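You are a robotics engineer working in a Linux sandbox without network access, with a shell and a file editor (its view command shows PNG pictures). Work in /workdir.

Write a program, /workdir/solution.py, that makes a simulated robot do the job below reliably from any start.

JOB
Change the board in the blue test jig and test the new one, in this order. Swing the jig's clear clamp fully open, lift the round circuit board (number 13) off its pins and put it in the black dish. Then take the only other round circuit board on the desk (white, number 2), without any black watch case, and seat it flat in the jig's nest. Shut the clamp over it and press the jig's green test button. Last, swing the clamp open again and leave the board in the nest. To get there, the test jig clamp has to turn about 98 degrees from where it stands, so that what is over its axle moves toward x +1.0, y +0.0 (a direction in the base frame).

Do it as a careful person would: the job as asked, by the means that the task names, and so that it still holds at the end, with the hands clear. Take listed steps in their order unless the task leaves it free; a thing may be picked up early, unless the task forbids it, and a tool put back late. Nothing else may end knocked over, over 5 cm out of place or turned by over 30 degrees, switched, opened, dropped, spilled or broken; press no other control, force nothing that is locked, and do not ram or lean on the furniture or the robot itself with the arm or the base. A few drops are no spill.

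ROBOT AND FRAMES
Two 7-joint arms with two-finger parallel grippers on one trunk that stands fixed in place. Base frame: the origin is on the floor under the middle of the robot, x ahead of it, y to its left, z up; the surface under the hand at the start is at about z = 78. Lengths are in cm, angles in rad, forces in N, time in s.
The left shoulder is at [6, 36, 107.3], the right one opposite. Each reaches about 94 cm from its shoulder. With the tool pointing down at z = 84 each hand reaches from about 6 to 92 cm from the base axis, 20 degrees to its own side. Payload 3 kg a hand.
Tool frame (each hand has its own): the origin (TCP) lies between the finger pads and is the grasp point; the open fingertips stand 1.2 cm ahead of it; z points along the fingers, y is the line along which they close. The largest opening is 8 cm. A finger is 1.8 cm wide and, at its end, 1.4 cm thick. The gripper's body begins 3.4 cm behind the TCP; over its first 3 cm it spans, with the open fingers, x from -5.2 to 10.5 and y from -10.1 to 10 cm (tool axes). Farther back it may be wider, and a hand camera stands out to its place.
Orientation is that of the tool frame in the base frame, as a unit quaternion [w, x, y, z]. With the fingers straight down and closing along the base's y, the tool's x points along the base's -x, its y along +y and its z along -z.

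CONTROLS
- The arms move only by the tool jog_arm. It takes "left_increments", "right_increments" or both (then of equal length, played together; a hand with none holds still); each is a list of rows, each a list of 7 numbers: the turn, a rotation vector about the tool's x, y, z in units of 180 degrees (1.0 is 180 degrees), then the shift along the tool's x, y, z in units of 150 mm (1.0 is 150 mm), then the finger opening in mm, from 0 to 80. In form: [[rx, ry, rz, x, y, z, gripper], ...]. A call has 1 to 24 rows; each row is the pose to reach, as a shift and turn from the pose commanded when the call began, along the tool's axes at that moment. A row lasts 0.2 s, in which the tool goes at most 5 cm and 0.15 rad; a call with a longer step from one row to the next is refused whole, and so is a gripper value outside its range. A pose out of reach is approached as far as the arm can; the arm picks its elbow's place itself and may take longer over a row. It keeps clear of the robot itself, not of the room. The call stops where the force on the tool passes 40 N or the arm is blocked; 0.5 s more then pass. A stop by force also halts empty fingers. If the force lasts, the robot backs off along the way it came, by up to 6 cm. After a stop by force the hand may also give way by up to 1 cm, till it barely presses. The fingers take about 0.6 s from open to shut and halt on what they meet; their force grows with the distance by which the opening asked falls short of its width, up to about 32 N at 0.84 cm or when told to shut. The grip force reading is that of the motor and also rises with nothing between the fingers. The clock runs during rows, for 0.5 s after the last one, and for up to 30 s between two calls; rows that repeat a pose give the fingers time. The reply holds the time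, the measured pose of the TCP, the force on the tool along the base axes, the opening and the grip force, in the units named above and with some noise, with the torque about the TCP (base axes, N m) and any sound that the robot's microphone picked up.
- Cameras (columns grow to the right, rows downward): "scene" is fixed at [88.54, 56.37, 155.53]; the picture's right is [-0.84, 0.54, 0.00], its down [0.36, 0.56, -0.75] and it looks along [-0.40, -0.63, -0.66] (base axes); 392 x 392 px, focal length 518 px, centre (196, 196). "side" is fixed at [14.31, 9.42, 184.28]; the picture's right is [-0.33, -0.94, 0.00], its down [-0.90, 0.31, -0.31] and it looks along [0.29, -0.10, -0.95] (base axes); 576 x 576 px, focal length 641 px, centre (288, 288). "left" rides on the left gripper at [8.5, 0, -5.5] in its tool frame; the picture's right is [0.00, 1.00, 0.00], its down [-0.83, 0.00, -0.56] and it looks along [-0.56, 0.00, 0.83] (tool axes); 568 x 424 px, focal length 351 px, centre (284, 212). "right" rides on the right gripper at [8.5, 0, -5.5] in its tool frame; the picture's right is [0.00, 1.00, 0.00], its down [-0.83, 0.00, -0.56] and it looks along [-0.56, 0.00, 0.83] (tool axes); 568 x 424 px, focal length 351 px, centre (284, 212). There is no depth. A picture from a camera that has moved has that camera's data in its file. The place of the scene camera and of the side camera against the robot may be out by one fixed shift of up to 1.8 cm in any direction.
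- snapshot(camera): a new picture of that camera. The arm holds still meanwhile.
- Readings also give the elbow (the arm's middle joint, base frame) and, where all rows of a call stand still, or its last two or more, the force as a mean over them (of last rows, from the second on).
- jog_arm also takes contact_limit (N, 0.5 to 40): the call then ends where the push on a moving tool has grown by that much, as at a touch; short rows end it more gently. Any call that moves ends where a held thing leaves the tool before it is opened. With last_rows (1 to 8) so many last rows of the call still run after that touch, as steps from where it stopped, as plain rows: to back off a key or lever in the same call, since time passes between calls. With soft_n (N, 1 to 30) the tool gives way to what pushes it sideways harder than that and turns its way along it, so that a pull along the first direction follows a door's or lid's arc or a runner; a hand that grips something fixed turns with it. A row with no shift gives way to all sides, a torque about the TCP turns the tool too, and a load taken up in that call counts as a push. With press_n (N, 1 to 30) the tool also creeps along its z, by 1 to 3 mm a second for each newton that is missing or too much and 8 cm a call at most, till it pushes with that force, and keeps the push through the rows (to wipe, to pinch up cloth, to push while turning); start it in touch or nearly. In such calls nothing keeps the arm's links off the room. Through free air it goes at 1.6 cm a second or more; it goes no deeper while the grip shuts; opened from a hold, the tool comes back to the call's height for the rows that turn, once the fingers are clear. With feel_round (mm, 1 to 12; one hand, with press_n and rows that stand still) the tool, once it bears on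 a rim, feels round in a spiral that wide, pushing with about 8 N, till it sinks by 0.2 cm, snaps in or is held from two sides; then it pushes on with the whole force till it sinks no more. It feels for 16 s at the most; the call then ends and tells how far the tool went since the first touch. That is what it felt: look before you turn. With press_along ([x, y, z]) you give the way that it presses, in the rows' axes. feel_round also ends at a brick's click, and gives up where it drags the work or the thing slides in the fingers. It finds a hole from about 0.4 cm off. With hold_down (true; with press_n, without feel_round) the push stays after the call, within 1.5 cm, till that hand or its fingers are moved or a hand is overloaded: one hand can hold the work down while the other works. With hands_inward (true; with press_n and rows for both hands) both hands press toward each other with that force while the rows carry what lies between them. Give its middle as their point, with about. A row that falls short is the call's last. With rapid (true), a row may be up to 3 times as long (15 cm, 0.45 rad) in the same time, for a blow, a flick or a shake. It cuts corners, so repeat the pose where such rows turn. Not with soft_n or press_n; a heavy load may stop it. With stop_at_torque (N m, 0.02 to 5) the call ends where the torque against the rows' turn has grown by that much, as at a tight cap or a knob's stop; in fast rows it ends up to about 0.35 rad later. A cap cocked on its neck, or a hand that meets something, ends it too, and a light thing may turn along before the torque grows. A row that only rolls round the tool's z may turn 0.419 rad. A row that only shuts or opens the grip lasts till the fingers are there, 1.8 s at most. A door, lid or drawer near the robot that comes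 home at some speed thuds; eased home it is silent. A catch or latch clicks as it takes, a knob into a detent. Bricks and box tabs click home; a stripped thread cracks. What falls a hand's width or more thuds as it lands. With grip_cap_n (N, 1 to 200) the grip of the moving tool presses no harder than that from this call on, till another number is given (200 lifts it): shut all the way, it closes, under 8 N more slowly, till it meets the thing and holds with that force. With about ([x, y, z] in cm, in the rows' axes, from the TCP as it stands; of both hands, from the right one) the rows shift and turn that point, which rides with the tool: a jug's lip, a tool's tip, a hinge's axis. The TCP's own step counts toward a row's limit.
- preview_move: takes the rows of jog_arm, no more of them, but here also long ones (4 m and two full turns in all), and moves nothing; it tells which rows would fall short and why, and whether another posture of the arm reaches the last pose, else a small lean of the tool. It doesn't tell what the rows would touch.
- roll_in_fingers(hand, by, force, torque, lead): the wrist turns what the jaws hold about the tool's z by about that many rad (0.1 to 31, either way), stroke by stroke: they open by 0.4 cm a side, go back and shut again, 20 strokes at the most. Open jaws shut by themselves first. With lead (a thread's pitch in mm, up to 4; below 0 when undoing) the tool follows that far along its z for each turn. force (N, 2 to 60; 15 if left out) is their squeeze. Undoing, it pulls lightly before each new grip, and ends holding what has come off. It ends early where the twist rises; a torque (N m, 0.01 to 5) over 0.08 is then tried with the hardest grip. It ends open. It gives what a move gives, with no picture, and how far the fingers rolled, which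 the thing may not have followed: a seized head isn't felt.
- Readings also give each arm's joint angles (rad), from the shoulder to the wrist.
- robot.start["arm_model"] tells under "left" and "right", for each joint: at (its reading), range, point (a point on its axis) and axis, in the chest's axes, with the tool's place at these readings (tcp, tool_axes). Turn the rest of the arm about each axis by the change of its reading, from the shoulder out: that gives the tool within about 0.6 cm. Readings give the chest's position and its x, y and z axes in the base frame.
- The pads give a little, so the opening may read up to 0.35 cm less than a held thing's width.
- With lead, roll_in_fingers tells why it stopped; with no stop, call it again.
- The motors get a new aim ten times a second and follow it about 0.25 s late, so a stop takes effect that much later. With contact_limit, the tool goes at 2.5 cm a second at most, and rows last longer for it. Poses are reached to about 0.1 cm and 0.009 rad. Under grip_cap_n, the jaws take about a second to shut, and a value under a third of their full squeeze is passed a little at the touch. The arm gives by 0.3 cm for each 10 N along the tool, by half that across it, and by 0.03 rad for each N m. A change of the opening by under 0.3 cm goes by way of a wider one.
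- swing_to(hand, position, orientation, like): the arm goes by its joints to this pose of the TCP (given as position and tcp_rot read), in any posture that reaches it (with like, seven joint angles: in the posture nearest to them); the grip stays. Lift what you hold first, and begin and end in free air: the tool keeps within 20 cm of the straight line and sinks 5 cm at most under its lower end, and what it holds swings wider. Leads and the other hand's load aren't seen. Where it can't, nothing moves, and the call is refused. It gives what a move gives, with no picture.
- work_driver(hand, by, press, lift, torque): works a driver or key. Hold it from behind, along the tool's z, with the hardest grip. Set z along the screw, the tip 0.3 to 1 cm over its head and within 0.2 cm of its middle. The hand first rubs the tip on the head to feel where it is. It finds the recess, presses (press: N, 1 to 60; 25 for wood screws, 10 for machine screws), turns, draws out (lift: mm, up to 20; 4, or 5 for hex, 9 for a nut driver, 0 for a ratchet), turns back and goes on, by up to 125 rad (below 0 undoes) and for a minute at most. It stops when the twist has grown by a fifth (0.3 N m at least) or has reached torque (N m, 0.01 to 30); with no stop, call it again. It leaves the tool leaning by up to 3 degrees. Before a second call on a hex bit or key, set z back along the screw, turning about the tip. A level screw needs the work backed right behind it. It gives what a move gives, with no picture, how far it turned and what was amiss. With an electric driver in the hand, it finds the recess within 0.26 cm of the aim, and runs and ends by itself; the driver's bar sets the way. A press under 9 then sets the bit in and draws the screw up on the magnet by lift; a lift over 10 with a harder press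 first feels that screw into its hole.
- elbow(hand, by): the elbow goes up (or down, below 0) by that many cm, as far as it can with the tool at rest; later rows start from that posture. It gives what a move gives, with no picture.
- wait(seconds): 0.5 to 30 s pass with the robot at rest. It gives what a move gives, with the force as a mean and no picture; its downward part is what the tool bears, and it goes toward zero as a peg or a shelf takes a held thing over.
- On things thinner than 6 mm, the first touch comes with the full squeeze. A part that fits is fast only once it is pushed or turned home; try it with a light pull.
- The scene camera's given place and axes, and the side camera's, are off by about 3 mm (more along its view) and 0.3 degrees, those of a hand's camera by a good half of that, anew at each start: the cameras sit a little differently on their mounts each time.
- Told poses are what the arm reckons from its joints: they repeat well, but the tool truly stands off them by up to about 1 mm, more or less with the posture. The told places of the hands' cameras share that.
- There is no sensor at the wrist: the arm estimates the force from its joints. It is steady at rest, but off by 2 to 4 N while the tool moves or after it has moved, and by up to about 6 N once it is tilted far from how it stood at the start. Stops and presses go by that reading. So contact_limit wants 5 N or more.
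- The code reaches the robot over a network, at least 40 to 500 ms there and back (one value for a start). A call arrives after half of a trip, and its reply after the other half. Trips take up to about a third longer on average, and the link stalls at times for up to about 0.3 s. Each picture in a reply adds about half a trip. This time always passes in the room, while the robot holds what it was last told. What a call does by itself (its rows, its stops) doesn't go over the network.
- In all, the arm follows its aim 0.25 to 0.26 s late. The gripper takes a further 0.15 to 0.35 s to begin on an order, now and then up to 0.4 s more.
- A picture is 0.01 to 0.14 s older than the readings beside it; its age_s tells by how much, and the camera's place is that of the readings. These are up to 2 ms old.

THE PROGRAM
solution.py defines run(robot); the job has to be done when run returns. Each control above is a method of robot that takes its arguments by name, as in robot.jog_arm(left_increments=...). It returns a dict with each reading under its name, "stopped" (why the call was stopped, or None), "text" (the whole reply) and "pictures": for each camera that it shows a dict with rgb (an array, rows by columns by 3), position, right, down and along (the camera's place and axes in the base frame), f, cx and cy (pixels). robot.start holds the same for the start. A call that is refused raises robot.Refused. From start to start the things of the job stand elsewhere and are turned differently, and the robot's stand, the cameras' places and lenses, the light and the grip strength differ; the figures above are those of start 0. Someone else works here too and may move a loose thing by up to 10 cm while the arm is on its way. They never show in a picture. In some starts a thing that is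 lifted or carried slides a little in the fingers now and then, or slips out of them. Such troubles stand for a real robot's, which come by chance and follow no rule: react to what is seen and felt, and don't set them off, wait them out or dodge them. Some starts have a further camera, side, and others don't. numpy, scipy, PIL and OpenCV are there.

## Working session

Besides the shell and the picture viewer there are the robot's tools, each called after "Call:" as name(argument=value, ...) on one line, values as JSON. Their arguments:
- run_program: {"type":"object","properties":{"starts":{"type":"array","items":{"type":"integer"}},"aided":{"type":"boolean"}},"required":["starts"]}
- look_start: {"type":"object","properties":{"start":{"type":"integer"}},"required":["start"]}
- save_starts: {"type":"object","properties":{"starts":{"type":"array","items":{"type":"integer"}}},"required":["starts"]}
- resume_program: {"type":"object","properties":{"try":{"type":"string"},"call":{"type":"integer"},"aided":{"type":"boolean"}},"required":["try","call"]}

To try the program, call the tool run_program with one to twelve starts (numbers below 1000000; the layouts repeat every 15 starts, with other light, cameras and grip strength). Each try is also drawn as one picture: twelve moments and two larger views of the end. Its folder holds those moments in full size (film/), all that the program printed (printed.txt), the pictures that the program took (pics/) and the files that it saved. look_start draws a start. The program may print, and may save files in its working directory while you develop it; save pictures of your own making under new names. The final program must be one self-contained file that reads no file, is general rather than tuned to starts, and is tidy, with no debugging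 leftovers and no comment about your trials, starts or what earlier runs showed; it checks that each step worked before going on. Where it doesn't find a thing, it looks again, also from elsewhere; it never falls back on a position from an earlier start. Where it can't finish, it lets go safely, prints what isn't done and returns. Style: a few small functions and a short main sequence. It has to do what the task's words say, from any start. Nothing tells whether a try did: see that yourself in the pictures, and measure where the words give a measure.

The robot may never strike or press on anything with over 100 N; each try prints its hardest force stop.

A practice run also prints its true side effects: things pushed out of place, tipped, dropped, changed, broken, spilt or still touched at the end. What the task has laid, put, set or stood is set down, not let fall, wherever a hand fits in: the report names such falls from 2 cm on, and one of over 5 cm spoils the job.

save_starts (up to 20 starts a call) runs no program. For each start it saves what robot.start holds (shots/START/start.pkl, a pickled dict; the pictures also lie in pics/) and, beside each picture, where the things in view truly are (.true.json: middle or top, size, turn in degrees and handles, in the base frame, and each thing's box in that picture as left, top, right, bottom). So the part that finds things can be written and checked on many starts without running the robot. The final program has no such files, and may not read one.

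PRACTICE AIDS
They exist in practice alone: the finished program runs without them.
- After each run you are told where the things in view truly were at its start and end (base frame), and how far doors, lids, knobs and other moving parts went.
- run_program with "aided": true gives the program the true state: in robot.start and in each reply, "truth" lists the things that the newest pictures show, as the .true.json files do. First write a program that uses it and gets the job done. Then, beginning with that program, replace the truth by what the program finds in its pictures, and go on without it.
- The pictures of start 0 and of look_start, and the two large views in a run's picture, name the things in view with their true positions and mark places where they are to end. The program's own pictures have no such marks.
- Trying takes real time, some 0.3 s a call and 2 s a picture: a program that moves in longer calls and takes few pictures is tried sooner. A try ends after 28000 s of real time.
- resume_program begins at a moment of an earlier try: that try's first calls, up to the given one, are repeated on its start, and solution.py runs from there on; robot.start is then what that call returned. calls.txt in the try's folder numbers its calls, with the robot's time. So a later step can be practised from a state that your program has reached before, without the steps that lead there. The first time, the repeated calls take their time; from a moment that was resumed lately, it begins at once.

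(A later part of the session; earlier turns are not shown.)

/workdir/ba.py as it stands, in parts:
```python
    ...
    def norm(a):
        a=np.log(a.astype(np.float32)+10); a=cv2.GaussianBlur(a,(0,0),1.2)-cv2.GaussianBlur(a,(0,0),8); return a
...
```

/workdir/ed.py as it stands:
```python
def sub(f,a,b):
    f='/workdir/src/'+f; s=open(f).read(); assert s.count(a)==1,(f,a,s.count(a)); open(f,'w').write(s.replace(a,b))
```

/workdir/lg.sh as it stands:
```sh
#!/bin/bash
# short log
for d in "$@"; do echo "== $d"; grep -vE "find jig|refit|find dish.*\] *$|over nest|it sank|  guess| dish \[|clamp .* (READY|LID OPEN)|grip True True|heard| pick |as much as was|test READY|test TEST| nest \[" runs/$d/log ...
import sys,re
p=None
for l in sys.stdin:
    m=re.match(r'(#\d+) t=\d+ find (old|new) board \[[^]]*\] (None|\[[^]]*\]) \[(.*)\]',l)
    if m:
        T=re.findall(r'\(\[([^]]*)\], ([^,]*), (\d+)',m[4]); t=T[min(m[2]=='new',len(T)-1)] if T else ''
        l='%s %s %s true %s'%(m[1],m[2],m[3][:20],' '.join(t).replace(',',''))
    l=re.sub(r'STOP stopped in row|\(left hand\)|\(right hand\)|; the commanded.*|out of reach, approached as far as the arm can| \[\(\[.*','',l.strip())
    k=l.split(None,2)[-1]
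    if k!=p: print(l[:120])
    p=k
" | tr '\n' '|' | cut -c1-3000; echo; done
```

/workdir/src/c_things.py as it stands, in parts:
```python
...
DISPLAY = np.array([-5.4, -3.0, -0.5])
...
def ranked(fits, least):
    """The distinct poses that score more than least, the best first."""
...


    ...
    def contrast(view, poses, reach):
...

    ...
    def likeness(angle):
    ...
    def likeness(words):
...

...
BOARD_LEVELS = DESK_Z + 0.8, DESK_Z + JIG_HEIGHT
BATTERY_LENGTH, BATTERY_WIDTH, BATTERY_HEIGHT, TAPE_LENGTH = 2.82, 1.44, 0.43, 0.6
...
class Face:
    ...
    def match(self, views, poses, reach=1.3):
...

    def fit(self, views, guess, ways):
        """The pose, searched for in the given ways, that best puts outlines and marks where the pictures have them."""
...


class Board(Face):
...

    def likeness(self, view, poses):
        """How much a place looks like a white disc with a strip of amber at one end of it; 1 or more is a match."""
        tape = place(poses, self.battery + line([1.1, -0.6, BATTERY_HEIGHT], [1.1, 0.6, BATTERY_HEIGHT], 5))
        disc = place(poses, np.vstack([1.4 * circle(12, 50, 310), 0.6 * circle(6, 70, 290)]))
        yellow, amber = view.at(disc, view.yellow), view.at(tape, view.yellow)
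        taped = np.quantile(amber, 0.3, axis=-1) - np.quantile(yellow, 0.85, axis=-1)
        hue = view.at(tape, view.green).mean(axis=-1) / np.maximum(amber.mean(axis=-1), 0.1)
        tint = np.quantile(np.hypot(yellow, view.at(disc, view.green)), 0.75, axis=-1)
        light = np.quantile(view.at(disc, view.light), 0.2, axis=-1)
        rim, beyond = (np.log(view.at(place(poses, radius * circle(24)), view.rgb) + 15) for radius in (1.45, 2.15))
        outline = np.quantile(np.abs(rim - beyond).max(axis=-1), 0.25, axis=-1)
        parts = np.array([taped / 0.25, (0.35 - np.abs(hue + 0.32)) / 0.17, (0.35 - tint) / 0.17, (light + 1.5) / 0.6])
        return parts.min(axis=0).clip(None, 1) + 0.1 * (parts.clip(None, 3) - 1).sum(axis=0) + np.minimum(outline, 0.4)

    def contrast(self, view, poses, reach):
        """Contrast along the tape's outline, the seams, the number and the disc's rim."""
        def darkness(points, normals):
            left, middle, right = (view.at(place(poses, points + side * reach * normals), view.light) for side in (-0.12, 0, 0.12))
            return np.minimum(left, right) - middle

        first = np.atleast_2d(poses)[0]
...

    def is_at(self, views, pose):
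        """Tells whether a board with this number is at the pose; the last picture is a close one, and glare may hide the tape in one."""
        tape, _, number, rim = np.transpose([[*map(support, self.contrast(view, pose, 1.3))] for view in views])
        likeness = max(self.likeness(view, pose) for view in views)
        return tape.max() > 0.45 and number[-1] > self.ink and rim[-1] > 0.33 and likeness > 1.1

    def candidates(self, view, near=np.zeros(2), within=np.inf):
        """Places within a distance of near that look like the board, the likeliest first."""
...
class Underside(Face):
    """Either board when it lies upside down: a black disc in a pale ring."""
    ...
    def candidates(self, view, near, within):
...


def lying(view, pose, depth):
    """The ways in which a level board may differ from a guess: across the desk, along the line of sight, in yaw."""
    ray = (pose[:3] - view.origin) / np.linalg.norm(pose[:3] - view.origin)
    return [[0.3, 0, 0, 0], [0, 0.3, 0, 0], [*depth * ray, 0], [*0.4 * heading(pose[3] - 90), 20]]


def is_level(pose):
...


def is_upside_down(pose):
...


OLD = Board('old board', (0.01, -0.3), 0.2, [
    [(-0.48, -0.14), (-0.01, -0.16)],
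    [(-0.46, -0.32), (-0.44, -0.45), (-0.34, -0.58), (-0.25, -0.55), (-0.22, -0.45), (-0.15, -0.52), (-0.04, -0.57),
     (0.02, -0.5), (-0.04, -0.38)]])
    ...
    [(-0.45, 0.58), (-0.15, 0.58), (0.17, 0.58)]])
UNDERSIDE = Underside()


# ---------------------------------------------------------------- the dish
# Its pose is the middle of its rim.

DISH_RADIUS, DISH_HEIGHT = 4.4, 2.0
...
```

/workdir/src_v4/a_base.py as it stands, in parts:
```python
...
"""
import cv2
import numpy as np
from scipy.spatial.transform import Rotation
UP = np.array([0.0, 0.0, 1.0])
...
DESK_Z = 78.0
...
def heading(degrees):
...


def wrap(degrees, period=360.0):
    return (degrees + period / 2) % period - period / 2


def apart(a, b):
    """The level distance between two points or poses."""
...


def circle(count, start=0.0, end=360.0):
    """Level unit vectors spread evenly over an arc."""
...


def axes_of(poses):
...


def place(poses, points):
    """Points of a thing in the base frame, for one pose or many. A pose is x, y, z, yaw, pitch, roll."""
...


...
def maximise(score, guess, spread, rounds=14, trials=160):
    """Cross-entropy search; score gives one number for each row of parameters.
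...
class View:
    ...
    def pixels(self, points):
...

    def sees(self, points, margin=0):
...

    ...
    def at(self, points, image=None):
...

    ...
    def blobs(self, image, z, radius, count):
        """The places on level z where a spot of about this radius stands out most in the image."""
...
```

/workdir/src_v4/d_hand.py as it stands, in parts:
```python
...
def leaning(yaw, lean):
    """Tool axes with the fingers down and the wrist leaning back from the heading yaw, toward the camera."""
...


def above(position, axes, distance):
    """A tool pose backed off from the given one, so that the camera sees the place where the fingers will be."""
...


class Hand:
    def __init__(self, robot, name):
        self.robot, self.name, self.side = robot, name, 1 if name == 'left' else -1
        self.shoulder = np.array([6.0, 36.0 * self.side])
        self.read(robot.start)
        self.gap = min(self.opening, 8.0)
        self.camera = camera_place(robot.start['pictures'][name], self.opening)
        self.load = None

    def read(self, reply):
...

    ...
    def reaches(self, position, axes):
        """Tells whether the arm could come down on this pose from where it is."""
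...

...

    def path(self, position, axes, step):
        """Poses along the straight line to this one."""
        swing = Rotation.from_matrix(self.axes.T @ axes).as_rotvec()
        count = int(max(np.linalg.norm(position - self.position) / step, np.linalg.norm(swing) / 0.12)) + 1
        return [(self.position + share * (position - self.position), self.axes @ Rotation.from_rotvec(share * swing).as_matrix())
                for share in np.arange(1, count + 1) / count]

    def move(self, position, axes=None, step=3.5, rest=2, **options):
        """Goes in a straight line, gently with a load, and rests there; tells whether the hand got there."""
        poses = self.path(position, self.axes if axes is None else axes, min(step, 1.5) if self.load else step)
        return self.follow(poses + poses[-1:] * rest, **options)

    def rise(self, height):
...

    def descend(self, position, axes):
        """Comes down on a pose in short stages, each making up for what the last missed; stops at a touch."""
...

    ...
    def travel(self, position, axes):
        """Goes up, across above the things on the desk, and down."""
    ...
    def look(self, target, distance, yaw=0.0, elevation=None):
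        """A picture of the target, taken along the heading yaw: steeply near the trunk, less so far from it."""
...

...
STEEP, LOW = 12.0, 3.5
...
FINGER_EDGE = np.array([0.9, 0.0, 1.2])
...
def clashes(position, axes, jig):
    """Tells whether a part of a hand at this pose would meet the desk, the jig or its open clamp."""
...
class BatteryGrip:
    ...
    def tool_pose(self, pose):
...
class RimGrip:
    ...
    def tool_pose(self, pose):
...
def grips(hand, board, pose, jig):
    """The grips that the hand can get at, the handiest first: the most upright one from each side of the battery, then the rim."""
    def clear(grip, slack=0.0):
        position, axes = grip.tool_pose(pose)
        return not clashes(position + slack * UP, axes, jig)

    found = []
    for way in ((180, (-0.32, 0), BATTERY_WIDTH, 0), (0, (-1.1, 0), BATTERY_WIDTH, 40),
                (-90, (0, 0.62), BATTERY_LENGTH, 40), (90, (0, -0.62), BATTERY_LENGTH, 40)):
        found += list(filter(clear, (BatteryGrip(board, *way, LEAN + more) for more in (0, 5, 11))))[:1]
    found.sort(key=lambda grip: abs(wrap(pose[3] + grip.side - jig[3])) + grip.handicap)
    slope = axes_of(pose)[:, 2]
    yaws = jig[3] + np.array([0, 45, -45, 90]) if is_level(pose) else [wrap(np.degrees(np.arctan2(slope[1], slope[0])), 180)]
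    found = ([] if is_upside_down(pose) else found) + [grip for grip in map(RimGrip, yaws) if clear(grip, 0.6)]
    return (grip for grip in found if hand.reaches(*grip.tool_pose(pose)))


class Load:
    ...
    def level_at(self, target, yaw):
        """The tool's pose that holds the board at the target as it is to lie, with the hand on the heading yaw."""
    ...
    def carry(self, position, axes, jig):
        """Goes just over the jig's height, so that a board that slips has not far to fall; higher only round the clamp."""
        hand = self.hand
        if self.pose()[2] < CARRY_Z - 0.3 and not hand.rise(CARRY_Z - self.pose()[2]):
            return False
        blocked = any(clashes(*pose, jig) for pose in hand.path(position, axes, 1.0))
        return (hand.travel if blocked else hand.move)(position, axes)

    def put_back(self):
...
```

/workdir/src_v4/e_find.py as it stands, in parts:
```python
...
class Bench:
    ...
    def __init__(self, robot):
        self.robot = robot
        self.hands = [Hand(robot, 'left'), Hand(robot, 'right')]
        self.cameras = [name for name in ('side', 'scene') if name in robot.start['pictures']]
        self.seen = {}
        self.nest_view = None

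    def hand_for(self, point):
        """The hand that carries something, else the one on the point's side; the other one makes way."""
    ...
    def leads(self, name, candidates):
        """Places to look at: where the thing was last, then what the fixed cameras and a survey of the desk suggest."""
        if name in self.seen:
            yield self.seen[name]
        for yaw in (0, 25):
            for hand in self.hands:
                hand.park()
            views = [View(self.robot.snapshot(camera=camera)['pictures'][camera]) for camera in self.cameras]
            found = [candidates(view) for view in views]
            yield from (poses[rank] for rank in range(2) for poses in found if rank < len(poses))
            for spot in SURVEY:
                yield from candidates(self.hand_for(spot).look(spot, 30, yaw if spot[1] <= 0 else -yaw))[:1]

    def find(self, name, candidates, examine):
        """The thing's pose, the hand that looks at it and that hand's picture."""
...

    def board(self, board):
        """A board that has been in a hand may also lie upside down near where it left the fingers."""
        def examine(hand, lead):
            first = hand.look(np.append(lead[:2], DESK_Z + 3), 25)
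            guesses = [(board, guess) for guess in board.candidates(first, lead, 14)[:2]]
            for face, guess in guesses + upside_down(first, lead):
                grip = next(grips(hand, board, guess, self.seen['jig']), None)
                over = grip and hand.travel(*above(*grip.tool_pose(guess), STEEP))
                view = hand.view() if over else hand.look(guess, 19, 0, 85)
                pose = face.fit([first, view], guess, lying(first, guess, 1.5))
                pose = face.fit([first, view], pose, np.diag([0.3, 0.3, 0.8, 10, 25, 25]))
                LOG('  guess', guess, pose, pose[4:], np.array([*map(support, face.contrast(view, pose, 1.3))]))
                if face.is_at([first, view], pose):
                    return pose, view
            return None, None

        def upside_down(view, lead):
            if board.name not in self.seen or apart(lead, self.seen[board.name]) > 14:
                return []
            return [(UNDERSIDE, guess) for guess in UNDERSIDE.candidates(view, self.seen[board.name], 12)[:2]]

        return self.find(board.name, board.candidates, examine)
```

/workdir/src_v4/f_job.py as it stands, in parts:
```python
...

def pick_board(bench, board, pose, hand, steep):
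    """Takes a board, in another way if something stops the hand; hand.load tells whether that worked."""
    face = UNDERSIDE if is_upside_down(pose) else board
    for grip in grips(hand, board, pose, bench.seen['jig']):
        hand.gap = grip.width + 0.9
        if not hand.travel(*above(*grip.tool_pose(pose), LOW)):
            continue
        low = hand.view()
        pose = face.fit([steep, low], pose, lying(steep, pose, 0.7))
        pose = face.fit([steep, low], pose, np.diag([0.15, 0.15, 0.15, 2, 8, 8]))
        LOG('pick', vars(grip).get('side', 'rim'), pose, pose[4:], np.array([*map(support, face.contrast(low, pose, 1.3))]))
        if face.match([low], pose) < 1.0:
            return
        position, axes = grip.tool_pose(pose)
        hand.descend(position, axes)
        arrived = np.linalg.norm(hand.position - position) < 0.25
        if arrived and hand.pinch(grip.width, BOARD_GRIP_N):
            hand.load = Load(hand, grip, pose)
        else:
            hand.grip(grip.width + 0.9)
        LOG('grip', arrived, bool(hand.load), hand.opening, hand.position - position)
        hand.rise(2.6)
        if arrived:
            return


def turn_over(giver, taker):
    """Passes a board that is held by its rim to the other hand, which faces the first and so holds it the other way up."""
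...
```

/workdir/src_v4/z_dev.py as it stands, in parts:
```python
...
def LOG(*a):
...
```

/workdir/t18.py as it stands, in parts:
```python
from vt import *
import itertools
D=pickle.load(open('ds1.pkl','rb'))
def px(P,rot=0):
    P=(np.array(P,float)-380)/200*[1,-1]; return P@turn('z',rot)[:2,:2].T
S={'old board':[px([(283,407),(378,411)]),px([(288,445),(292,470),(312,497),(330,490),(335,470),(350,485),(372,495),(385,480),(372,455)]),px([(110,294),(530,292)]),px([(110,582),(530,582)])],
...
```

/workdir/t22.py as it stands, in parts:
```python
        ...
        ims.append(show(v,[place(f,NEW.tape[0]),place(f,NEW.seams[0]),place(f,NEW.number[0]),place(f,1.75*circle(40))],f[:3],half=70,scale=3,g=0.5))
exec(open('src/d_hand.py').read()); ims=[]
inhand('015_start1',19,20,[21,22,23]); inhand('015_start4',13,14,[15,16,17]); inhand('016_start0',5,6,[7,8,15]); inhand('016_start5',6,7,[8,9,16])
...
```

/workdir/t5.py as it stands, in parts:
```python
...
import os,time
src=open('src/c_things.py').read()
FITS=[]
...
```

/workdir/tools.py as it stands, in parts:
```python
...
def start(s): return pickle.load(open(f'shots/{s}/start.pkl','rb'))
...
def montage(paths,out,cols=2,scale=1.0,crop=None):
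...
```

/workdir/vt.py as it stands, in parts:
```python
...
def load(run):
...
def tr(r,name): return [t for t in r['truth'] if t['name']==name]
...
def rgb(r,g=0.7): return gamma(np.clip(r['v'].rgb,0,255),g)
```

Call:
run_program(starts=[17,19,22,27], aided=true)

```text
start 17: the program ran to its end; ended at 568 s after 247 calls; force stops 0; side effects: none; picture: runs/035_start17/film.png
truly, at the start (base frame, cm): test jig clamp middle [66.7, 16.5, 83.7], turned to 0.0 degrees (shut 0.0, open 100.0); circuit board middle [66.7, 16.5, 82.5], turned -90.0 degrees; parts dish middle [31.1, 1.1, 79.2], turned -106.0 degrees; circuit board middle [74.6, -15.7, 79.5], turned -90.0 degrees; test jig nest top [66.7, 16.5, 82.0], turned -90.0 degrees; test jig test button middle [58.4, 13.5, 82.1], slid to -0.0 (shut 0.0, open 0.2); charger power switch middle [53.7, 44.9, 81.7], slid to 0.0 (shut 0.0, open 1.2); charger middle [56.5, 36.5, 79.7], turned -90.0 degrees; test jig flash button middle [58.4, 17.9, 82.1], slid to -0.0 (shut 0.0, open 0.2); wristwatch middle [67.1, -15.2, 80.2], turned -90.0 degrees; twin-tip probe middle [68.0, 39.9, 78.6], turned -90.0 degrees; build list middle [56.0, -25.7, 78.0], its own corners [[51.8, -14.5, 78.0], [48.9, -35.3, 78.0], [60.3, -36.9, 78.0], [63.2, -16.1, 78.0]], 100% lying open; first part of the stud strap middle [68.2, -11.7, 79.6], turned to -0.3 degrees (shut -40.0, open 40.0); test jig erase button middle [58.4, 9.1, 82.1], slid to -0.0 (shut 0.0, open 0.2); test jig power switch middle [54.5, 12.9, 82.7], slid to 1.2 (shut 0.0, open 1.2); first part of the holed strap middle [69.4, -17.8, 79.6], turned to 0.3 degrees (shut -40.0, open 40.0)
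truly, at the end (base frame, cm): test jig clamp middle [71.1, 16.5, 87.1], turned to 100.0 degrees (shut 0.0, open 100.0); circuit board middle [31.4, 1.1, 78.8], turned -90.0 degrees; parts dish middle [31.1, 1.1, 79.2], turned -106.0 degrees; circuit board middle [70.6, -7.5, 78.4], turned 75.0 degrees; test jig nest top [66.7, 16.5, 82.0], turned -90.0 degrees; test jig test button middle [58.4, 13.5, 82.1], slid to -0.0 (shut 0.0, open 0.2); charger power switch middle [53.7, 44.9, 81.7], slid to 0.0 (shut 0.0, open 1.2); charger middle [56.5, 36.5, 79.7], turned -90.0 degrees; top gift box lid middle [73.2, -44.5, 94.5], turned to -0.0 degrees (shut 0.0, open 150.0); top gift box middle [73.4, -44.6, 91.8], turned -96.0 degrees; build list middle [56.0, -25.7, 78.0], its own corners [[51.8, -14.5, 78.0], [48.9, -35.3, 78.0], [60.3, -36.9, 78.0], [63.2, -16.1, 78.0]], 100% lying open; middle gift box lid middle [73.6, -44.1, 89.0], turned to -0.0 degrees (shut 0.0, open 150.0); test jig flash button middle [58.4, 17.9, 82.1], slid to -0.0 (shut 0.0, open 0.2); test jig power switch middle [54.5, 12.9, 82.7], slid to 1.2 (shut 0.0, open 1.2); middle gift box middle [73.8, -44.1, 86.3], turned -94.0 degrees; twin-tip probe middle [68.0, 39.9, 78.6], turned -90.0 degrees
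truly, parts that move: test jig clamp turns from 0 (shut) to 100 (open) degrees: 0 at the start, 0 to 100 on the way, 100 at the end; test jig test button slides from 0 (shut) to 2 (open) mm: -0 at the start, -0 to -0 on the way, -0 at the end; charger power switch slides from 0 (shut) to 12 (open) mm: 0 at the start, 0 to 0 on the way, 0 at the end; test jig flash button slides from 0 (shut) to 2 (open) mm: -0 at the start, -0 to -0 on the way, -0 at the end; first part of the stud strap turns from -40 (shut) to 40 (open) degrees: -0.3 at the start, -0.3 to -0.3 on the way, -0.3 at the end; test jig erase button slides from 0 (shut) to 2 (open) mm: -0 at the start, -0 to -0 on the way, -0 at the end; test jig power switch slides from 0 (shut) to 12 (open) mm: 12 at the start, 12 to 12 on the way, 12 at the end; first part of the holed strap turns from -40 (shut) to 40 (open) degrees: 0.3 at the start, 0.3 to 0.3 on the way, 0.3 at the end
Stopped: the new board is nowhere to be seen. Not done: seat the new board; shut the clamp; press the test button; open the clamp again

start 19: the program ran to its end; ended at 456 s after 243 calls; force stops 0; side effects: none; picture: runs/035_start19/film.png
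truly, at the start (base frame, cm): test jig clamp middle [66.7, 16.5, 83.7], turned to 0.0 degrees (shut 0.0, open 100.0); circuit board middle [66.7, 16.5, 82.5], turned -90.0 degrees; parts dish middle [26.1, -13.3, 79.2], turned -78.0 degrees; circuit board middle [74.6, -15.7, 79.5], turned -90.0 degrees; test jig nest top [66.7, 16.5, 82.0], turned -90.0 degrees; test jig test button middle [58.4, 13.5, 82.1], slid to -0.0 (shut 0.0, open 0.2); wristwatch middle [67.1, -15.2, 80.2], turned -90.0 degrees; first part of the holed strap middle [69.4, -17.8, 79.6], turned to 0.3 degrees (shut -40.0, open 40.0); first part of the stud strap middle [68.2, -11.7, 79.6], turned to -0.3 degrees (shut -40.0, open 40.0); second part of the holed strap middle [71.4, -16.8, 79.2], turned to 0.4 degrees (shut -40.0, open 40.0); build list middle [56.0, -25.7, 78.0], its own corners [[51.8, -14.5, 78.0], [48.9, -35.3, 78.0], [60.3, -36.9, 78.0], [63.2, -16.1, 78.0]], 100% lying open; third part of the holed strap middle [72.6, -14.7, 79.0], turned to 0.1 degrees (shut -40.0, open 40.0); second part of the stud strap middle [70.2, -10.5, 79.1], turned to -0.1 degrees (shut -40.0, open 40.0); watch case middle [74.3, -19.9, 78.6], turned 32.0 degrees; watch case middle [74.0, -23.9, 78.6], turned -2.0 degrees; last part of the holed strap middle [73.1, -12.1, 79.0], turned to -0.0 degrees (shut -40.0, open 40.0)
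truly, at the end (base frame, cm): test jig clamp middle [71.1, 16.6, 87.1], turned to 100.0 degrees (shut 0.0, open 100.0); circuit board middle [26.1, -13.2, 78.8], turned 0.0 degrees; parts dish middle [26.2, -13.1, 79.2], turned -77.0 degrees; circuit board middle [66.7, 16.6, 82.5], turned -38.0 degrees; test jig nest top [66.7, 16.6, 82.0], turned -90.0 degrees; test jig test button middle [58.4, 13.5, 82.1], slid to -0.0 (shut 0.0, open 0.2); charger power switch middle [53.7, 44.9, 81.7], slid to 0.0 (shut 0.0, open 1.2); charger middle [56.5, 36.5, 79.7], turned -90.0 degrees; top gift box lid middle [73.2, -44.5, 94.5], turned to -0.0 degrees (shut 0.0, open 150.0); top gift box middle [73.4, -44.6, 91.8], turned -96.0 degrees; build list middle [56.0, -25.7, 78.0], its own corners [[51.8, -14.5, 78.0], [48.9, -35.3, 78.0], [60.3, -36.9, 78.0], [63.2, -16.1, 78.0]], 100% lying open; middle gift box lid middle [73.6, -44.1, 89.0], turned to -0.0 degrees (shut 0.0, open 150.0); test jig flash button middle [58.4, 17.9, 82.1], slid to -0.0 (shut 0.0, open 0.2); test jig power switch middle [54.5, 12.9, 82.7], slid to 1.2 (shut 0.0, open 1.2); middle gift box middle [73.8, -44.1, 86.3], turned -94.0 degrees; twin-tip probe middle [68.0, 39.9, 78.6], turned -90.0 degrees
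truly, parts that move: test jig clamp turns from 0 (shut) to 100 (open) degrees: 0 at the start, 0 to 100 on the way, 100 at the end; test jig test button slides from 0 (shut) to 2 (open) mm: -0 at the start, -0 to 2 on the way, -0 at the end; first part of the holed strap turns from -40 (shut) to 40 (open) degrees: 0.3 at the start, 0.3 to 0.7 on the way, 0.7 at the end; first part of the stud strap turns from -40 (shut) to 40 (open) degrees: -0.3 at the start, -0.4 to -0.3 on the way, -0.4 at the end; second part of the holed strap turns from -40 (shut) to 40 (open) degrees: 0.4 at the start, 0.4 to 0.7 on the way, 0.7 at the end; third part of the holed strap turns from -40 (shut) to 40 (open) degrees: 0.1 at the start, 0 to 0.1 on the way, 0 at the end; second part of the stud strap turns from -40 (shut) to 40 (open) degrees: -0.1 at the start, -0.1 to -0.1 on the way, -0.1 at the end; last part of the holed strap turns from -40 (shut) to 40 (open) degrees: -0 at the start, -0 to -0 on the way, 0 at the end

start 22: the program ran to its end; ended at 548 s after 267 calls; force stops 1, the hardest at 40 N; side effects: none; picture: runs/035_start22/film.png
truly, at the start (base frame, cm): test jig clamp middle [66.7, 11.5, 83.7], turned to 0.0 degrees (shut 0.0, open 100.0); circuit board middle [66.7, 11.5, 82.5], turned -90.0 degrees; parts dish middle [42.0, 19.2, 79.2], turned 65.0 degrees; circuit board middle [74.6, -20.7, 79.5], turned -90.0 degrees; test jig nest top [66.7, 11.5, 82.0], turned -90.0 degrees; test jig test button middle [58.4, 8.5, 82.1], slid to -0.0 (shut 0.0, open 0.2); charger power switch middle [53.7, 39.9, 81.7], slid to 0.0 (shut 0.0, open 1.2); charger middle [56.5, 31.5, 79.7], turned -90.0 degrees; twin-tip probe middle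 [68.0, 34.9, 78.6], turned -90.0 degrees; test jig flash button middle [58.4, 12.9, 82.1], slid to -0.0 (shut 0.0, open 0.2); probe lead middle [73.4, 38.5, 78.7]; multimeter dial middle [73.1, 48.5, 82.1], turned to 0.0 degrees (shut 0.0, open 120.0); wristwatch middle [67.1, -20.2, 80.2], turned -90.0 degrees; first part of the stud strap middle [68.2, -16.7, 79.6], turned to -0.3 degrees (shut -40.0, open 40.0); test jig power switch middle [54.5, 7.9, 82.7], slid to 1.2 (shut 0.0, open 1.2); first part of the holed strap middle [69.4, -22.8, 79.6], turned to 0.3 degrees (shut -40.0, open 40.0)
truly, at the end (base frame, cm): test jig clamp middle [71.1, 11.5, 87.1], turned to 100.0 degrees (shut 0.0, open 100.0); circuit board middle [49.8, 17.4, 78.5], turned -81.0 degrees; parts dish middle [42.0, 19.2, 79.2], turned 65.0 degrees; circuit board middle [74.6, -20.7, 79.5], turned -90.0 degrees; test jig nest top [66.7, 11.5, 82.0], turned -90.0 degrees; test jig test button middle [58.4, 8.5, 82.1], slid to -0.0 (shut 0.0, open 0.2); charger middle [56.5, 31.5, 79.7], turned -90.0 degrees; build list middle [56.0, -30.7, 78.0], its own corners [[51.8, -19.5, 78.0], [48.9, -40.3, 78.0], [60.3, -41.9, 78.0], [63.2, -21.1, 78.0]], 100% lying open; top gift box lid middle [73.2, -49.5, 94.5], turned to -0.0 degrees (shut 0.0, open 150.0); top gift box middle [73.4, -49.6, 91.8], turned -96.0 degrees; middle gift box lid middle [73.6, -49.1, 89.0], turned to -0.0 degrees (shut 0.0, open 150.0); twin-tip probe middle [68.0, 34.9, 78.6], turned -90.0 degrees; test jig flash button middle [58.4, 12.9, 82.1], slid to -0.0 (shut 0.0, open 0.2); middle gift box middle [73.8, -49.1, 86.3], turned -94.0 degrees; wristwatch middle [67.1, -20.2, 80.2], turned -90.0 degrees; bottom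 gift box lid middle [73.1, -48.9, 83.4], turned to -0.0 degrees (shut 0.0, open 150.0)
truly, parts that move: test jig clamp turns from 0 (shut) to 100 (open) degrees: 0 at the start, 0 to 100 on the way, 100 at the end; test jig test button slides from 0 (shut) to 2 (open) mm: -0 at the start, -0 to -0 on the way, -0 at the end; charger power switch slides from 0 (shut) to 12 (open) mm: 0 at the start, 0 to 0 on the way, 0 at the end; test jig flash button slides from 0 (shut) to 2 (open) mm: -0 at the start, -0 to -0 on the way, -0 at the end; multimeter dial turns from 0 (shut) to 120 (open) degrees: 0 at the start, 0 to 0 on the way, 0 at the end; first part of the stud strap turns from -40 (shut) to 40 (open) degrees: -0.3 at the start, -0.3 to -0.3 on the way, -0.3 at the end; test jig power switch slides from 0 (shut) to 12 (open) mm: 12 at the start, 12 to 12 on the way, 12 at the end; first part of the holed strap turns from -40 (shut) to 40 (open) degrees: 0.3 at the start, 0.3 to 0.3 on the way, 0.3 at the end
Stopped: 12 tries to put the old board in the dish failed. Not done: put the old board in the dish; seat the new board; shut the clamp; press the test button; open the clamp again

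start 27: the program ran to its end; ended at 345 s after 148 calls; force stops 0; side effects: none; picture: runs/035_start27/film.png
truly, at the start (base frame, cm): test jig clamp middle [66.7, 16.5, 83.7], turned to 0.0 degrees (shut 0.0, open 100.0); circuit board middle [66.7, 16.5, 82.5], turned -90.0 degrees; parts dish middle [31.6, -4.8, 79.2], turned -26.0 degrees; circuit board middle [74.6, -15.7, 79.5], turned -90.0 degrees; test jig nest top [66.7, 16.5, 82.0], turned -90.0 degrees; test jig test button middle [58.4, 13.5, 82.1], slid to -0.0 (shut 0.0, open 0.2); wristwatch middle [67.1, -15.2, 80.2], turned -90.0 degrees; first part of the holed strap middle [69.4, -17.8, 79.6], turned to 0.3 degrees (shut -40.0, open 40.0); first part of the stud strap middle [68.2, -11.7, 79.6], turned to -0.3 degrees (shut -40.0, open 40.0); second part of the holed strap middle [71.4, -16.8, 79.2], turned to 0.4 degrees (shut -40.0, open 40.0); second part of the stud strap middle [70.2, -10.5, 79.1], turned to -0.1 degrees (shut -40.0, open 40.0); third part of the holed strap middle [72.6, -14.7, 79.0], turned to 0.1 degrees (shut -40.0, open 40.0); last part of the holed strap middle [73.1, -12.1, 79.0], turned to -0.0 degrees (shut -40.0, open 40.0); third part of the stud strap middle [72.5, -10.5, 78.9], turned to 0.1 degrees (shut -40.0, open 40.0); watch case middle [74.3, -19.9, 78.6], turned 32.0 degrees; watch case middle [75.2, -15.8, 78.6], turned 6.0 degrees
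truly, at the end (base frame, cm): test jig clamp middle [71.1, 16.6, 87.1], turned to 100.0 degrees (shut 0.0, open 100.0); circuit board middle [31.3, -4.9, 78.8], turned -90.0 degrees; parts dish middle [31.6, -4.8, 79.2], turned -26.0 degrees; circuit board middle [66.7, 16.5, 82.5], turned -41.0 degrees; test jig nest top [66.7, 16.6, 82.0], turned -90.0 degrees; test jig test button middle [58.4, 13.5, 82.1], slid to -0.0 (shut 0.0, open 0.2); charger middle [56.5, 36.5, 79.7], turned -90.0 degrees; top gift box lid middle [73.2, -44.5, 94.5], turned to -0.0 degrees (shut 0.0, open 150.0); top gift box middle [73.4, -44.6, 91.8], turned -96.0 degrees; build list middle [56.0, -25.7, 78.0], its own corners [[51.8, -14.5, 78.0], [48.9, -35.3, 78.0], [60.3, -36.9, 78.0], [63.2, -16.1, 78.0]], 100% lying open; test jig flash button middle [58.4, 17.9, 82.1], slid to -0.0 (shut 0.0, open 0.2); middle gift box lid middle [73.6, -44.1, 89.0], turned to -0.0 degrees (shut 0.0, open 150.0); test jig power switch middle [54.5, 12.9, 82.7], slid to 1.2 (shut 0.0, open 1.2); middle gift box middle [73.8, -44.1, 86.3], turned -94.0 degrees; twin-tip probe middle [68.0, 39.9, 78.6], turned -90.0 degrees; bottom gift box lid middle [73.1, -43.9, 83.4], turned to -0.0 degrees (shut 0.0, open 150.0)
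truly, parts that move: test jig clamp turns from 0 (shut) to 100 (open) degrees: 0 at the start, 0 to 100 on the way, 100 at the end; test jig test button slides from 0 (shut) to 2 (open) mm: -0 at the start, -0 to 2 on the way, -0 at the end; first part of the holed strap turns from -40 (shut) to 40 (open) degrees: 0.3 at the start, 0.3 to 1 on the way, 1 at the end; first part of the stud strap turns from -40 (shut) to 40 (open) degrees: -0.3 at the start, -0.4 to -0.3 on the way, -0.4 at the end; second part of the holed strap turns from -40 (shut) to 40 (open) degrees: 0.4 at the start, 0.4 to 0.9 on the way, 0.9 at the end; second part of the stud strap turns from -40 (shut) to 40 (open) degrees: -0.1 at the start, -0.1 to -0.1 on the way, -0.1 at the end; third part of the holed strap turns from -40 (shut) to 40 (open) degrees: 0.1 at the start, 0 to 0.1 on the way, 0 at the end; last part of the holed strap turns from -40 (shut) to 40 (open) degrees: -0 at the start, -0 to -0 on the way, 0 at the end
```

```bash
cd /workdir; ./lg.sh $(ls runs | grep ^035) | sed -E 's/#[0-9]+ (t=[0-9]+ )? *//g; s/dish 0 \[[^]]*\]\|//g'
```

```text
== 035_start17
old [66.67 16.34 82.46 8 true 66.7 16.5 82.5 -90.0 0|STOP EMULATED SLIP|old [61.29 14.08 82.75 8 true 61.6 14.2 82.4 -90.0 0|old [66.23 10.47 82.23 8 true 66.2 10.6 82.4 -89.0 0|old [31.3  1.07 78.92 89 true 31.4 1.1 78.8 -90.0 0|new None true 74.6 -15.7 79.5 -90.0 0|new [ 74.73 -15.75 79.43 true 74.6 -15.7 79.5 -90.0 0|STOP EMULATED SLIP|new None true 70.6 -7.5 78.4 75.0 180|

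== 035_start19
old [66.72 16.49 82.61 9 true 66.7 16.5 82.5 -90.0 0|STOP EMULATED SLIP|old [58.78 10.99 83.04 9 true 59.1 11.0 82.5 -87.0 4|STOP EMULATED SLIP|old [41.94 -1.43 78.44 9 true 42.0 -1.4 78.4 -89.0 0|STOP EMULATED SLIP|old [39.18 -3.59 78.28 8 true 39.2 -3.6 78.4 -92.0 0|STOP EMULATED SLIP|old [ 29.82 -4.1  78.33  true 29.8 -4.0 78.4 -58.0 0|old [ 26.01 -13.22  78.9 true 26.1 -13.2 78.8 0.0 0|new [ 74.58 -15.69 79.47 true 74.6 -15.7 79.5 -90.0 0|check LID OPEN|clamp -1.50 FAIL|

== 035_start22
old [66.69 11.47 82.54 8 true 66.7 11.5 82.5 -90.0 0|STOP EMULATED SLIP|old [49.84 17.33 78.48 9 true 49.8 17.4 78.5 -81.0 3|grip False False 4.40 [ 0.64 -0.6  3.01]|old [49.83 17.38 78.54 9 true 49.8 17.4 78.5 -81.0 3|grip False False 4.42 [ 0.6 -0.65 2.95]|grip False False 4.42 [-0.05 0.91 3.05]|old [49.82 17.36 78.54 9 true 49.8 17.4 78.5 -81.0 3|grip False False 4.42 [ 0.64 -0.62 2.98]|grip False False 4.42 [-0.  0.92 3.04]|old [49.84 17.36 78.45 9 true 49.8 17.4 78.5 -81.0 3|grip False False 4.40 [ 0.69 -0.65 2.97]|old [49.82 17.33 78.58 9 true 49.8 17.4 78.5 -81.0 3|grip False False 4.40 [ 0.63 -0.6  3.05]|old [49.83 17.35 78.53 9 true 49.8 17.4 78.5 -81.0 3|grip False False 4.40 [ 0.65 -0.59 2.99]|old [49.85 17.35 78.47 9 true 49.8 17.4 78.5 -81.0 3|3 : the force on the tool passed its limit at 40 N (the readings|grip False False 4.38 [ 0.6 -0.6  3.05]|old [49.79 17.38 78.56 9 true 49.8 17.4 78.5 -81.0 3|grip False False 4.38 [ 0.6 -0.64 3.05]|grip False False 4.38 [-0.07 1.05 3.06]|old [49.77 17.36 78.58 9 true 49.8 17.4 78.5 -81.0 3|grip False False 4.38 [ 0.58 -0.58 2.97]|old [49.76 17.34 78.68 9 true 49.8 17.4 78.5 -81.0 3|grip False False 4.40 [ 0.53 -0.58 2.99]|old [49.8 17.34 78.59 98 true 49.8 17.4 78.5 -81.0 3|grip False False 4.40 [ 0.62 -0.59 3.09]|

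== 035_start27
old [66.76 16.45 82.52 8 true 66.7 16.5 82.5 -90.0 0|dish 0 None|old [31.29 -4.9 78.77 90 true 31.3 -4.9 78.8 -90.0 0|new [ 74.6 -15.7  79.5 1 true 74.6 -15.7 79.5 -90.0 0|check LID OPEN|test FAIL|clamp -0.50 FAIL|
```

```bash
cd /workdir && grep -A8 "EMULATED" runs/035_start17/log.txt | tail -9 | cut -c1-170; grep -A7 "EMULATED" runs/035_start22/log.txt | cut -c1-150; cat > t28.py <<'E'
from vt import *
R=load('035_start17'); ims=[]; c=np.array([70.6,-7.5,78.4])
J=[j for j,r in enumerate(R) if r['truth'] and r['cam'] in('left','right') and any(t['tilt']>100 for t in tr(r,'circuit board'))][:2]
for j in J:
    v=R[j]['v']; print(j,R[j]['tag'],R[j]['P'],v.pixels(c)); ims.append(cv2.resize(rgb(R[j]),(568,424)))
    f,_=maximise(lambda r:UNDERSIDE.match([v],r,1.5),np.r_[c,0,0,180],[.5,.5,.3,0,45,45],12,600)
    disc, ring = (place(f, radius * circle(32) - 0.2 * UP) for radius in (0.9, 1.48))
    print(f,[*map(support,UNDERSIDE.contrast(v,f,1.3))],np.quantile(v.at(ring, v.light), 0.3) - np.quantile(v.at(disc, v.light), 0.7),np.median(v.at(ring, v.green)),UNDERSIDE.candidates(v,c,12))
R=load('035_start22'); ims.append(rgb(R[12])); ims.append(rgb(R[13]))
montage(ims,'o.png',cols=2)
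E
python3 t28.py
```

```text
#30 t=254   STOP EMULATED SLIP
#30 t=254    heard: thud
#32 t=280   guess [68.51 -3.31 78.23 0. ] [68.94 -3.57 77.65 3.58] [ -3.74 235.37] [0.4 0.46]
#32 t=280 find new board [ 68.53  7.98 93.16 167.16] None [([31.4, 1.1, 78.8], -90.0, 0) ([70.6, -7.5, 78.4], 75.0, 180)]
#36 t=309   guess [31.18 1.12 79.92 76.31] [31.21 1.1 78.96 70.71] [-1.45 -4.6 ] [0.42 0.09 0.09 1.15]
#36 t=309 find new board [32.68 1.94 82.04 80.54] None [([31.4, 1.1, 78.8], -90.0, 0) ([70.6, -7.5, 78.4], 75.0, 180)]
#38 t=318   guess [31.34 1.29 79.6 77.02] [31.33 1.07 78.77 70.32] [-0.39 -4.5 ] [0.43 0.08 0.11 1.1 ]
#38 t=318 find new board [37.31 6.95 82.9 69.02] None [([31.4, 1.1, 78.8], -90.0, 0) ([70.6, -7.5, 78.4], 75.0, 180)]
#40 t=329   guess [31.2  1.24 79.84 75.82] [31.23 1.12 78.93 71.77] [-0.87 -5.54] [0.43 0.09 0.08 1.13]
#10 t=74   STOP EMULATED SLIP
#11 t=80 find dish [ 42.06  19.17  80.  -180. ] [ 42.  19.2  80. -180. ] 
#13 t=92   guess [49.58 17.35 78.91 98.48] [49.84 17.33 78.48 98.24] [ 4.16 -0.41] [0.68 0.47 0.48 1.03]
#13 t=92 find old board [43.89 18.77 84.28 89.96] [49.84 17.33 78.48 98.24] [([49.8, 17.4, 78.5], -81.0, 3) ([74.6, -20.7, 79.5], -90.0, 0)]
#13 t=97   STOP stopped in row 4 (left hand): the force on the tool changed by as much as was asked; the c
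#14 t=108 pick rim [49.82 17.34 78.51 97.94] [3.33 1.2 ] [0.52 0.57 0.49 0.92]
#14 t=110   STOP stopped in row 3 (left hand): the force on the tool changed by as much as was asked; the c
#14 t=111 grip False False 4.40 [ 0.64 -0.6  3.01]
30 examine<find<board [65.1   8.01 96.67] [ 86.89 227.42]
[ 70.5   -7.47  78.62   0.    -0.18 175.08] [np.float32(1.0097817), np.float32(0.6299534)] 0.95332694 -0.10926635 [array([ 70.39,  -7.34,  78.82,   0.  ,  -0.23, 176.4 ])]
31 examine<find<board<seat_new_board [68.56  0.39 90.36] [227.89  -9.05]
[ 70.59  -7.51  78.35   0.   -10.91 173.22] [np.float32(0.77033037), np.float32(0.45416084)] 1.2738305 -0.11768824 []
```

View /workdir/o.png

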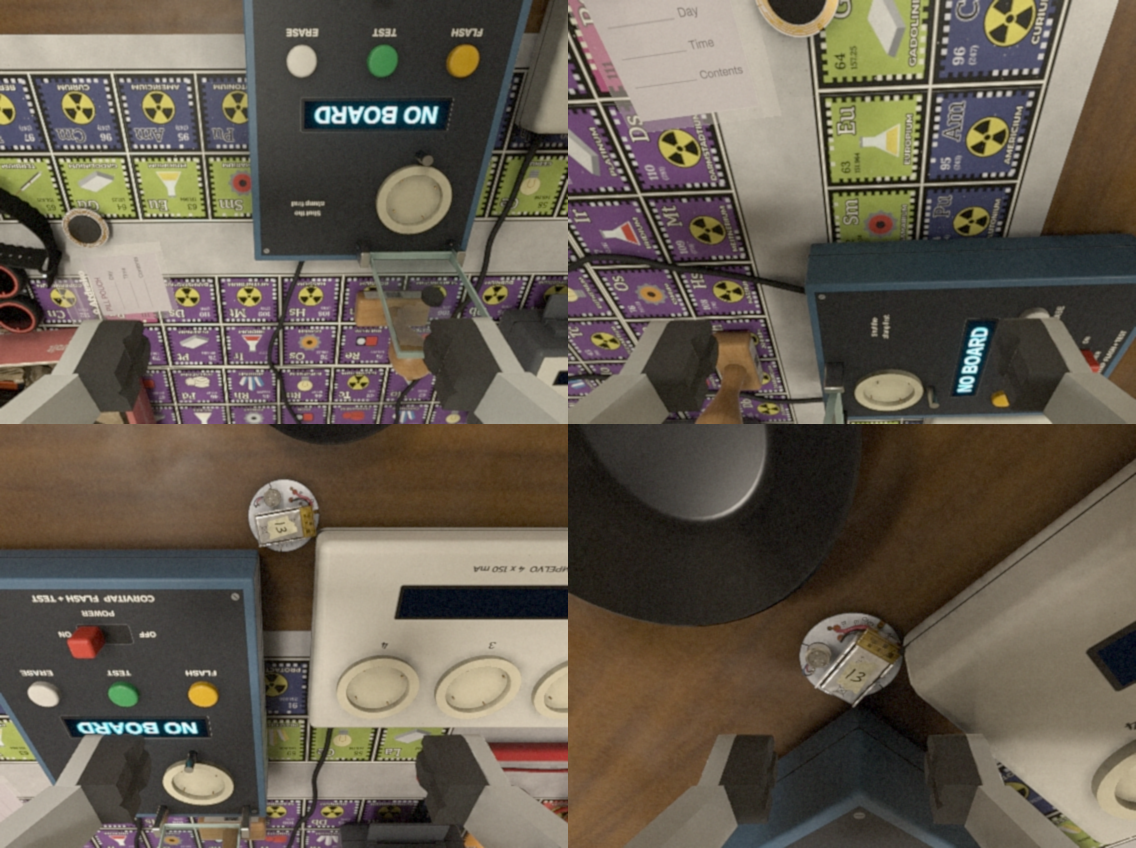

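```bash
cd /workdir && python3 - <<'E'
from ed import sub
s=open('src/c_things.py').read()
a=s.index('    def is_at(self, views, pose):\n        """Tells whether all'); b=s.index('def lying')
s=s[:a]+'''    def likeness(self, view, poses):
        """How much paler the ring is than the disc; the ring round a watch's black face is red, and does not count."""
        disc, ring = (place(poses, radius * circle(32) - 0.2 * UP) for radius in (0.9, 1.48))
        paler = np.quantile(view.at(ring, view.light), 0.3, axis=-1) - np.quantile(view.at(disc, view.light), 0.7, axis=-1)
        return np.where(np.median(view.at(ring, view.green), axis=-1) > -0.25, paler, -1)

    def is_at(self, views, pose):
        outlines = np.array([[*map(support, self.contrast(view, pose, 1.3))] for view in views])
        return np.all(outlines > [0.55, 0.4]) and all(self.likeness(view, pose) > 0.15 for view in views)

    def candidates(self, view, near=np.zeros(2), within=np.inf):
        """Places within a distance of near that look like it, the likeliest first."""
        spots = [spot for level in BOARD_LEVELS for spot in view.blobs(-view.light, level, 1.2, 300) if apart(spot, near) < within]
        rough = [maximise(lambda rows: self.likeness(view, rows), [*spot, 0, 0, 180], [0.5, 0.5], 2, 30) for spot in spots]
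        rough.sort(key=lambda fit: -fit[1])
        fits = [self.fit([view], pose, np.diag([0.6, 0.6, 0.6, 0, 35, 35])) for pose, _ in rough[:12]]
        return ranked([(pose, self.match([view], pose)) for pose in fits if self.is_at([view], pose)], 0)


'''+s[b:]
s=s.replace('''UNDERSIDE = Underside()
''','''UNDERSIDE = Underside()


def face_up(board, pose):
    return UNDERSIDE if is_upside_down(pose) else board
''')
open('src/c_things.py','w').write(s)

s=open('src/e_find.py').read()
a=s.index('    def board(self, board)')
s=s[:a]+'''    def board(self, board):
        """A board that has been in a hand may also lie upside down."""
        def upside_down(view, *where):
            poses = UNDERSIDE.candidates(view, *where) if board.name in self.seen else []
            return [pose for pose in poses if board is OLD or apart(pose, self.seen[OLD.name]) > 3]

        def guesses(view, lead):
            yield from board.candidates(view, lead, 20)[:2]
            yield from upside_down(view, lead, 20)[:2]

        def examine(hand, lead):
            first = hand.look(np.append(lead[:2], DESK_Z + 3), 25)
            for guess in guesses(first, lead):
                face, grip = face_up(board, guess), next(grips(hand, board, guess, self.seen['jig']), None)
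                over = grip and hand.travel(*above(*grip.tool_pose(guess), STEEP))
                view = hand.view() if over else hand.look(guess, 19, 0, 85)
                pose = face.fit([first, view], guess, lying(first, guess, 1.5))
                pose = face.fit([first, view], pose, np.diag([0.3, 0.3, 0.8, 10, 25, 25]))
                LOG('  guess', guess, pose, pose[4:], np.array([*map(support, face.contrast(view, pose, 1.3))]))
                if face.is_at([first, view], pose):
                    return pose, view
            return None, None

        return self.find(board.name, lambda view: upside_down(view)[:1] + board.candidates(view), examine)
'''
s=s.replace('look(spot, 30, yaw if spot[1] <= 0 else -yaw))[:1]','look(spot, 30, yaw if spot[1] <= 0 else -yaw))[:2]')
open('src/e_find.py','w').write(s)

sub('d_hand.py','''    def path(self, position, axes, step):
        """Poses along the straight line to this one."""
        swing = Rotation.from_matrix(self.axes.T @ axes).as_rotvec()
        count = int(max(np.linalg.norm(position - self.position) / step, np.linalg.norm(swing) / 0.12)) + 1
        return [(self.position + share * (position - self.position), self.axes @ Rotation.from_rotvec(share * swing).as_matrix())
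                for share in np.arange(1, count + 1) / count]

''','')
sub('d_hand.py','''class Hand:
''','''def straight(start, end, step):
    """Tool poses along the straight line from one to another."""
    shift, swing = end[0] - start[0], Rotation.from_matrix(start[1].T @ end[1]).as_rotvec()
    count = int(max(np.linalg.norm(shift) / step, np.linalg.norm(swing) / 0.12)) + 1
    return [(start[0] + share * shift, start[1] @ Rotation.from_rotvec(share * swing).as_matrix())
            for share in np.arange(1, count + 1) / count]


class Hand:
''')
sub('d_hand.py','''        poses = self.path(position, self.axes if axes is None else axes, min(step, 1.5) if self.load else step)
''','''        end = position, self.axes if axes is None else axes
        poses = straight((self.position, self.axes), end, min(step, 1.5) if self.load else step)
''')
sub('d_hand.py','''        """Goes just over the jig's height, so that a board that slips has not far to fall; higher only round the clamp."""
''','''        """Goes just over the jig's height and round the clamp, so that a board that slips has not far to fall."""
''')
sub('d_hand.py','''        blocked = any(clashes(*pose, jig) for pose in hand.path(position, axes, 1.0))
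        return (hand.travel if blocked else hand.move)(position, axes)
''','''        start, end, across = (hand.position, hand.axes), (position, axes), heading(jig[3] + 90)
        beside = position + np.clip((hand.position - position) @ across, -15, 15) * across, axes
        for way in ([start, end], [start, beside, end]):
            if not any(clashes(*pose, jig) for leg in zip(way, way[1:]) for pose in straight(*leg, 1.0)):
                LOG('carry', len(way))
                return all(hand.move(*pose) for pose in way[1:])
        LOG('carry high')
        return hand.travel(position, axes)
''')
sub('f_job.py','''    face = UNDERSIDE if is_upside_down(pose) else board
''','''    face = face_up(board, pose)
''')
sub('f_job.py','''        hand.rise(2.6)
        if arrived:
            return

''','''        hand.rise(2.6)
        if arrived:
            return
    drag_clear(bench, pose, hand)

''')
sub('f_job.py','''def pick_board(''','''def drag_clear(bench, pose, hand):
    """Draws a board that no grip can get at a little way from the jig, with shut fingers on top of it; each time another way."""
    jig = bench.seen['jig']
    way = bearing(pose[:3] - place(jig, DISPLAY)) + next(bench.swerves)
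    position, axes = pose[:3] + (BATTERY_HEIGHT + FINGER_EDGE[2]) * UP, leaning(wrap(way, 180), 0)
    LOG('drag', way)
    if clashes(position + 0.6 * UP, axes, jig) or not hand.reaches(position, axes):
        return
    hand.gap = 0
    if hand.travel(position + 5 * UP, axes):
        hand.descend(position, axes)
    if hand.position[2] < position[2] + 0.8:
        hand.move(hand.position + 3.5 * heading(way), step=0.4, press_n=5, contact_limit=12)
    hand.rise(5.0)


def pick_board(''')
sub('e_find.py','''        self.nest_view = None
''','''        self.nest_view = None
        self.swerves = itertools.cycle([0, 60, -60, 110, -110])
''')
sub('a_base.py','import cv2\n','import itertools\n\nimport cv2\n')
sub('a_base.py','''def wrap(''','''def bearing(vector):
    return np.degrees(np.arctan2(vector[1], vector[0]))


def wrap(''')
sub('d_hand.py','''    slope = axes_of(pose)[:, 2]
    yaws = jig[3] + np.array([0, 45, -45, 90]) if is_level(pose) else [wrap(np.degrees(np.arctan2(slope[1], slope[0])), 180)]
''','''    yaws = jig[3] + np.array([0, 45, -45, 90]) if is_level(pose) else [wrap(bearing(axes_of(pose)[:, 2]), 180)]
''')
E
cat > exp/wedge.py <<'E'


DROPS = {lay_in_dish: [(-16.9, 5.9), (-16.9, -3.5), (-11.0, -1.0)], lay_in_nest: [(-0.7, -12.5), (5.3, -28.5), (9.3, -35.5), (2.8, -4.2)]}
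def dropping(lay):
    def f(bench, hand):
        if not DROPS[lay]:
            return lay(bench, hand)
        jig = bench.seen['jig']; xy = DROPS[lay].pop(0)
        hand.load.carry(*hand.load.level_at(place(jig, np.array([*xy, 2.6])), jig[3]), jig)
        hand.grip(hand.opening + 0.8); LOG('DROP', xy); hand.load = None
    return f
lay_in_dish, lay_in_nest = dropping(lay_in_dish), dropping(lay_in_nest)
E
./e.sh wedge; cat > t27.py <<'E'
from vt import *
import time
ex=pickle.load(open('under.pkl','rb'))+[('035_start17',30,(70.6,-7.5,78.4),180)]; last=None
for run,j,c,t in sorted(set(ex)):
    if run!=last: R=load(run); last=run
    t0=time.time(); C=UNDERSIDE.candidates(R[j]['v'])
    print(run,j,t,[round(apart(k,np.array(c)),1) for k in C],round(time.time()-t0,1))
n=0
for j,r in enumerate(R):
    if j>30 and (r['cam'] in('side','scene') or 'leads' in r['tag']) and n<10:
        n+=1; C=UNDERSIDE.candidates(r['v']); print(j,r['cam'],bool(r['v'].sees(np.array(c),10)),[round(apart(k,np.array(c)),1) for k in C])
E
python3 t27.py | sed 's/np.float64//g'
```

```text
1110 solution.py
027_start10 25 180 [(0.0), (31.6), (27.3), (28.1), (33.5), (23.9), (20.5), (13.6)] 0.8
027_start10 28 180 [(0.5), (5.9), (39.2), (32.2), (18.0), (22.6)] 1.1
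027_start13 149 180 [(0.1), (19.6), (26.5)] 0.8
027_start13 244 180 [(0.0), (23.3), (4.1), (19.9), (17.7), (13.0)] 0.9
028_start0 117 180 [(0.1), (20.1), (14.4), (25.1), (22.0), (24.4)] 0.9
028_start0 118 180 [(0.1), (5.0), (14.1), (18.2), (21.6), (17.9)] 0.9
028_start10 16 150 [(0.2)] 0.7
028_start10 85 150 [(0.4)] 0.7
028_start14 20 142 [(11.5), (8.2)] 0.9
035_start17 30 180 [(0.8)] 0.7
32 side True [(41.4), (49.9), (24.5), (62.3)]
33 scene True [(2.5), (41.6), (9.2), (7.6), (10.1), (49.4), (4.1), (4.2), (5.5)]
40 right True [(0.4), (14.7), (21.5)]
41 left True [(0.4), (24.5), (32.4)]
42 left False [(41.8), (48.5), (40.3), (44.9), (45.5), (18.2), (20.1)]
45 right False []
46 left False []
49 left False [(49.0)]
50 side True [(50.2), (41.4), (24.7), (61.9)]
51 scene True [(41.5), (2.0), (42.1), (9.1), (7.8), (10.1), (49.4), (4.2), (49.6), (4.2), (5.5)]
```

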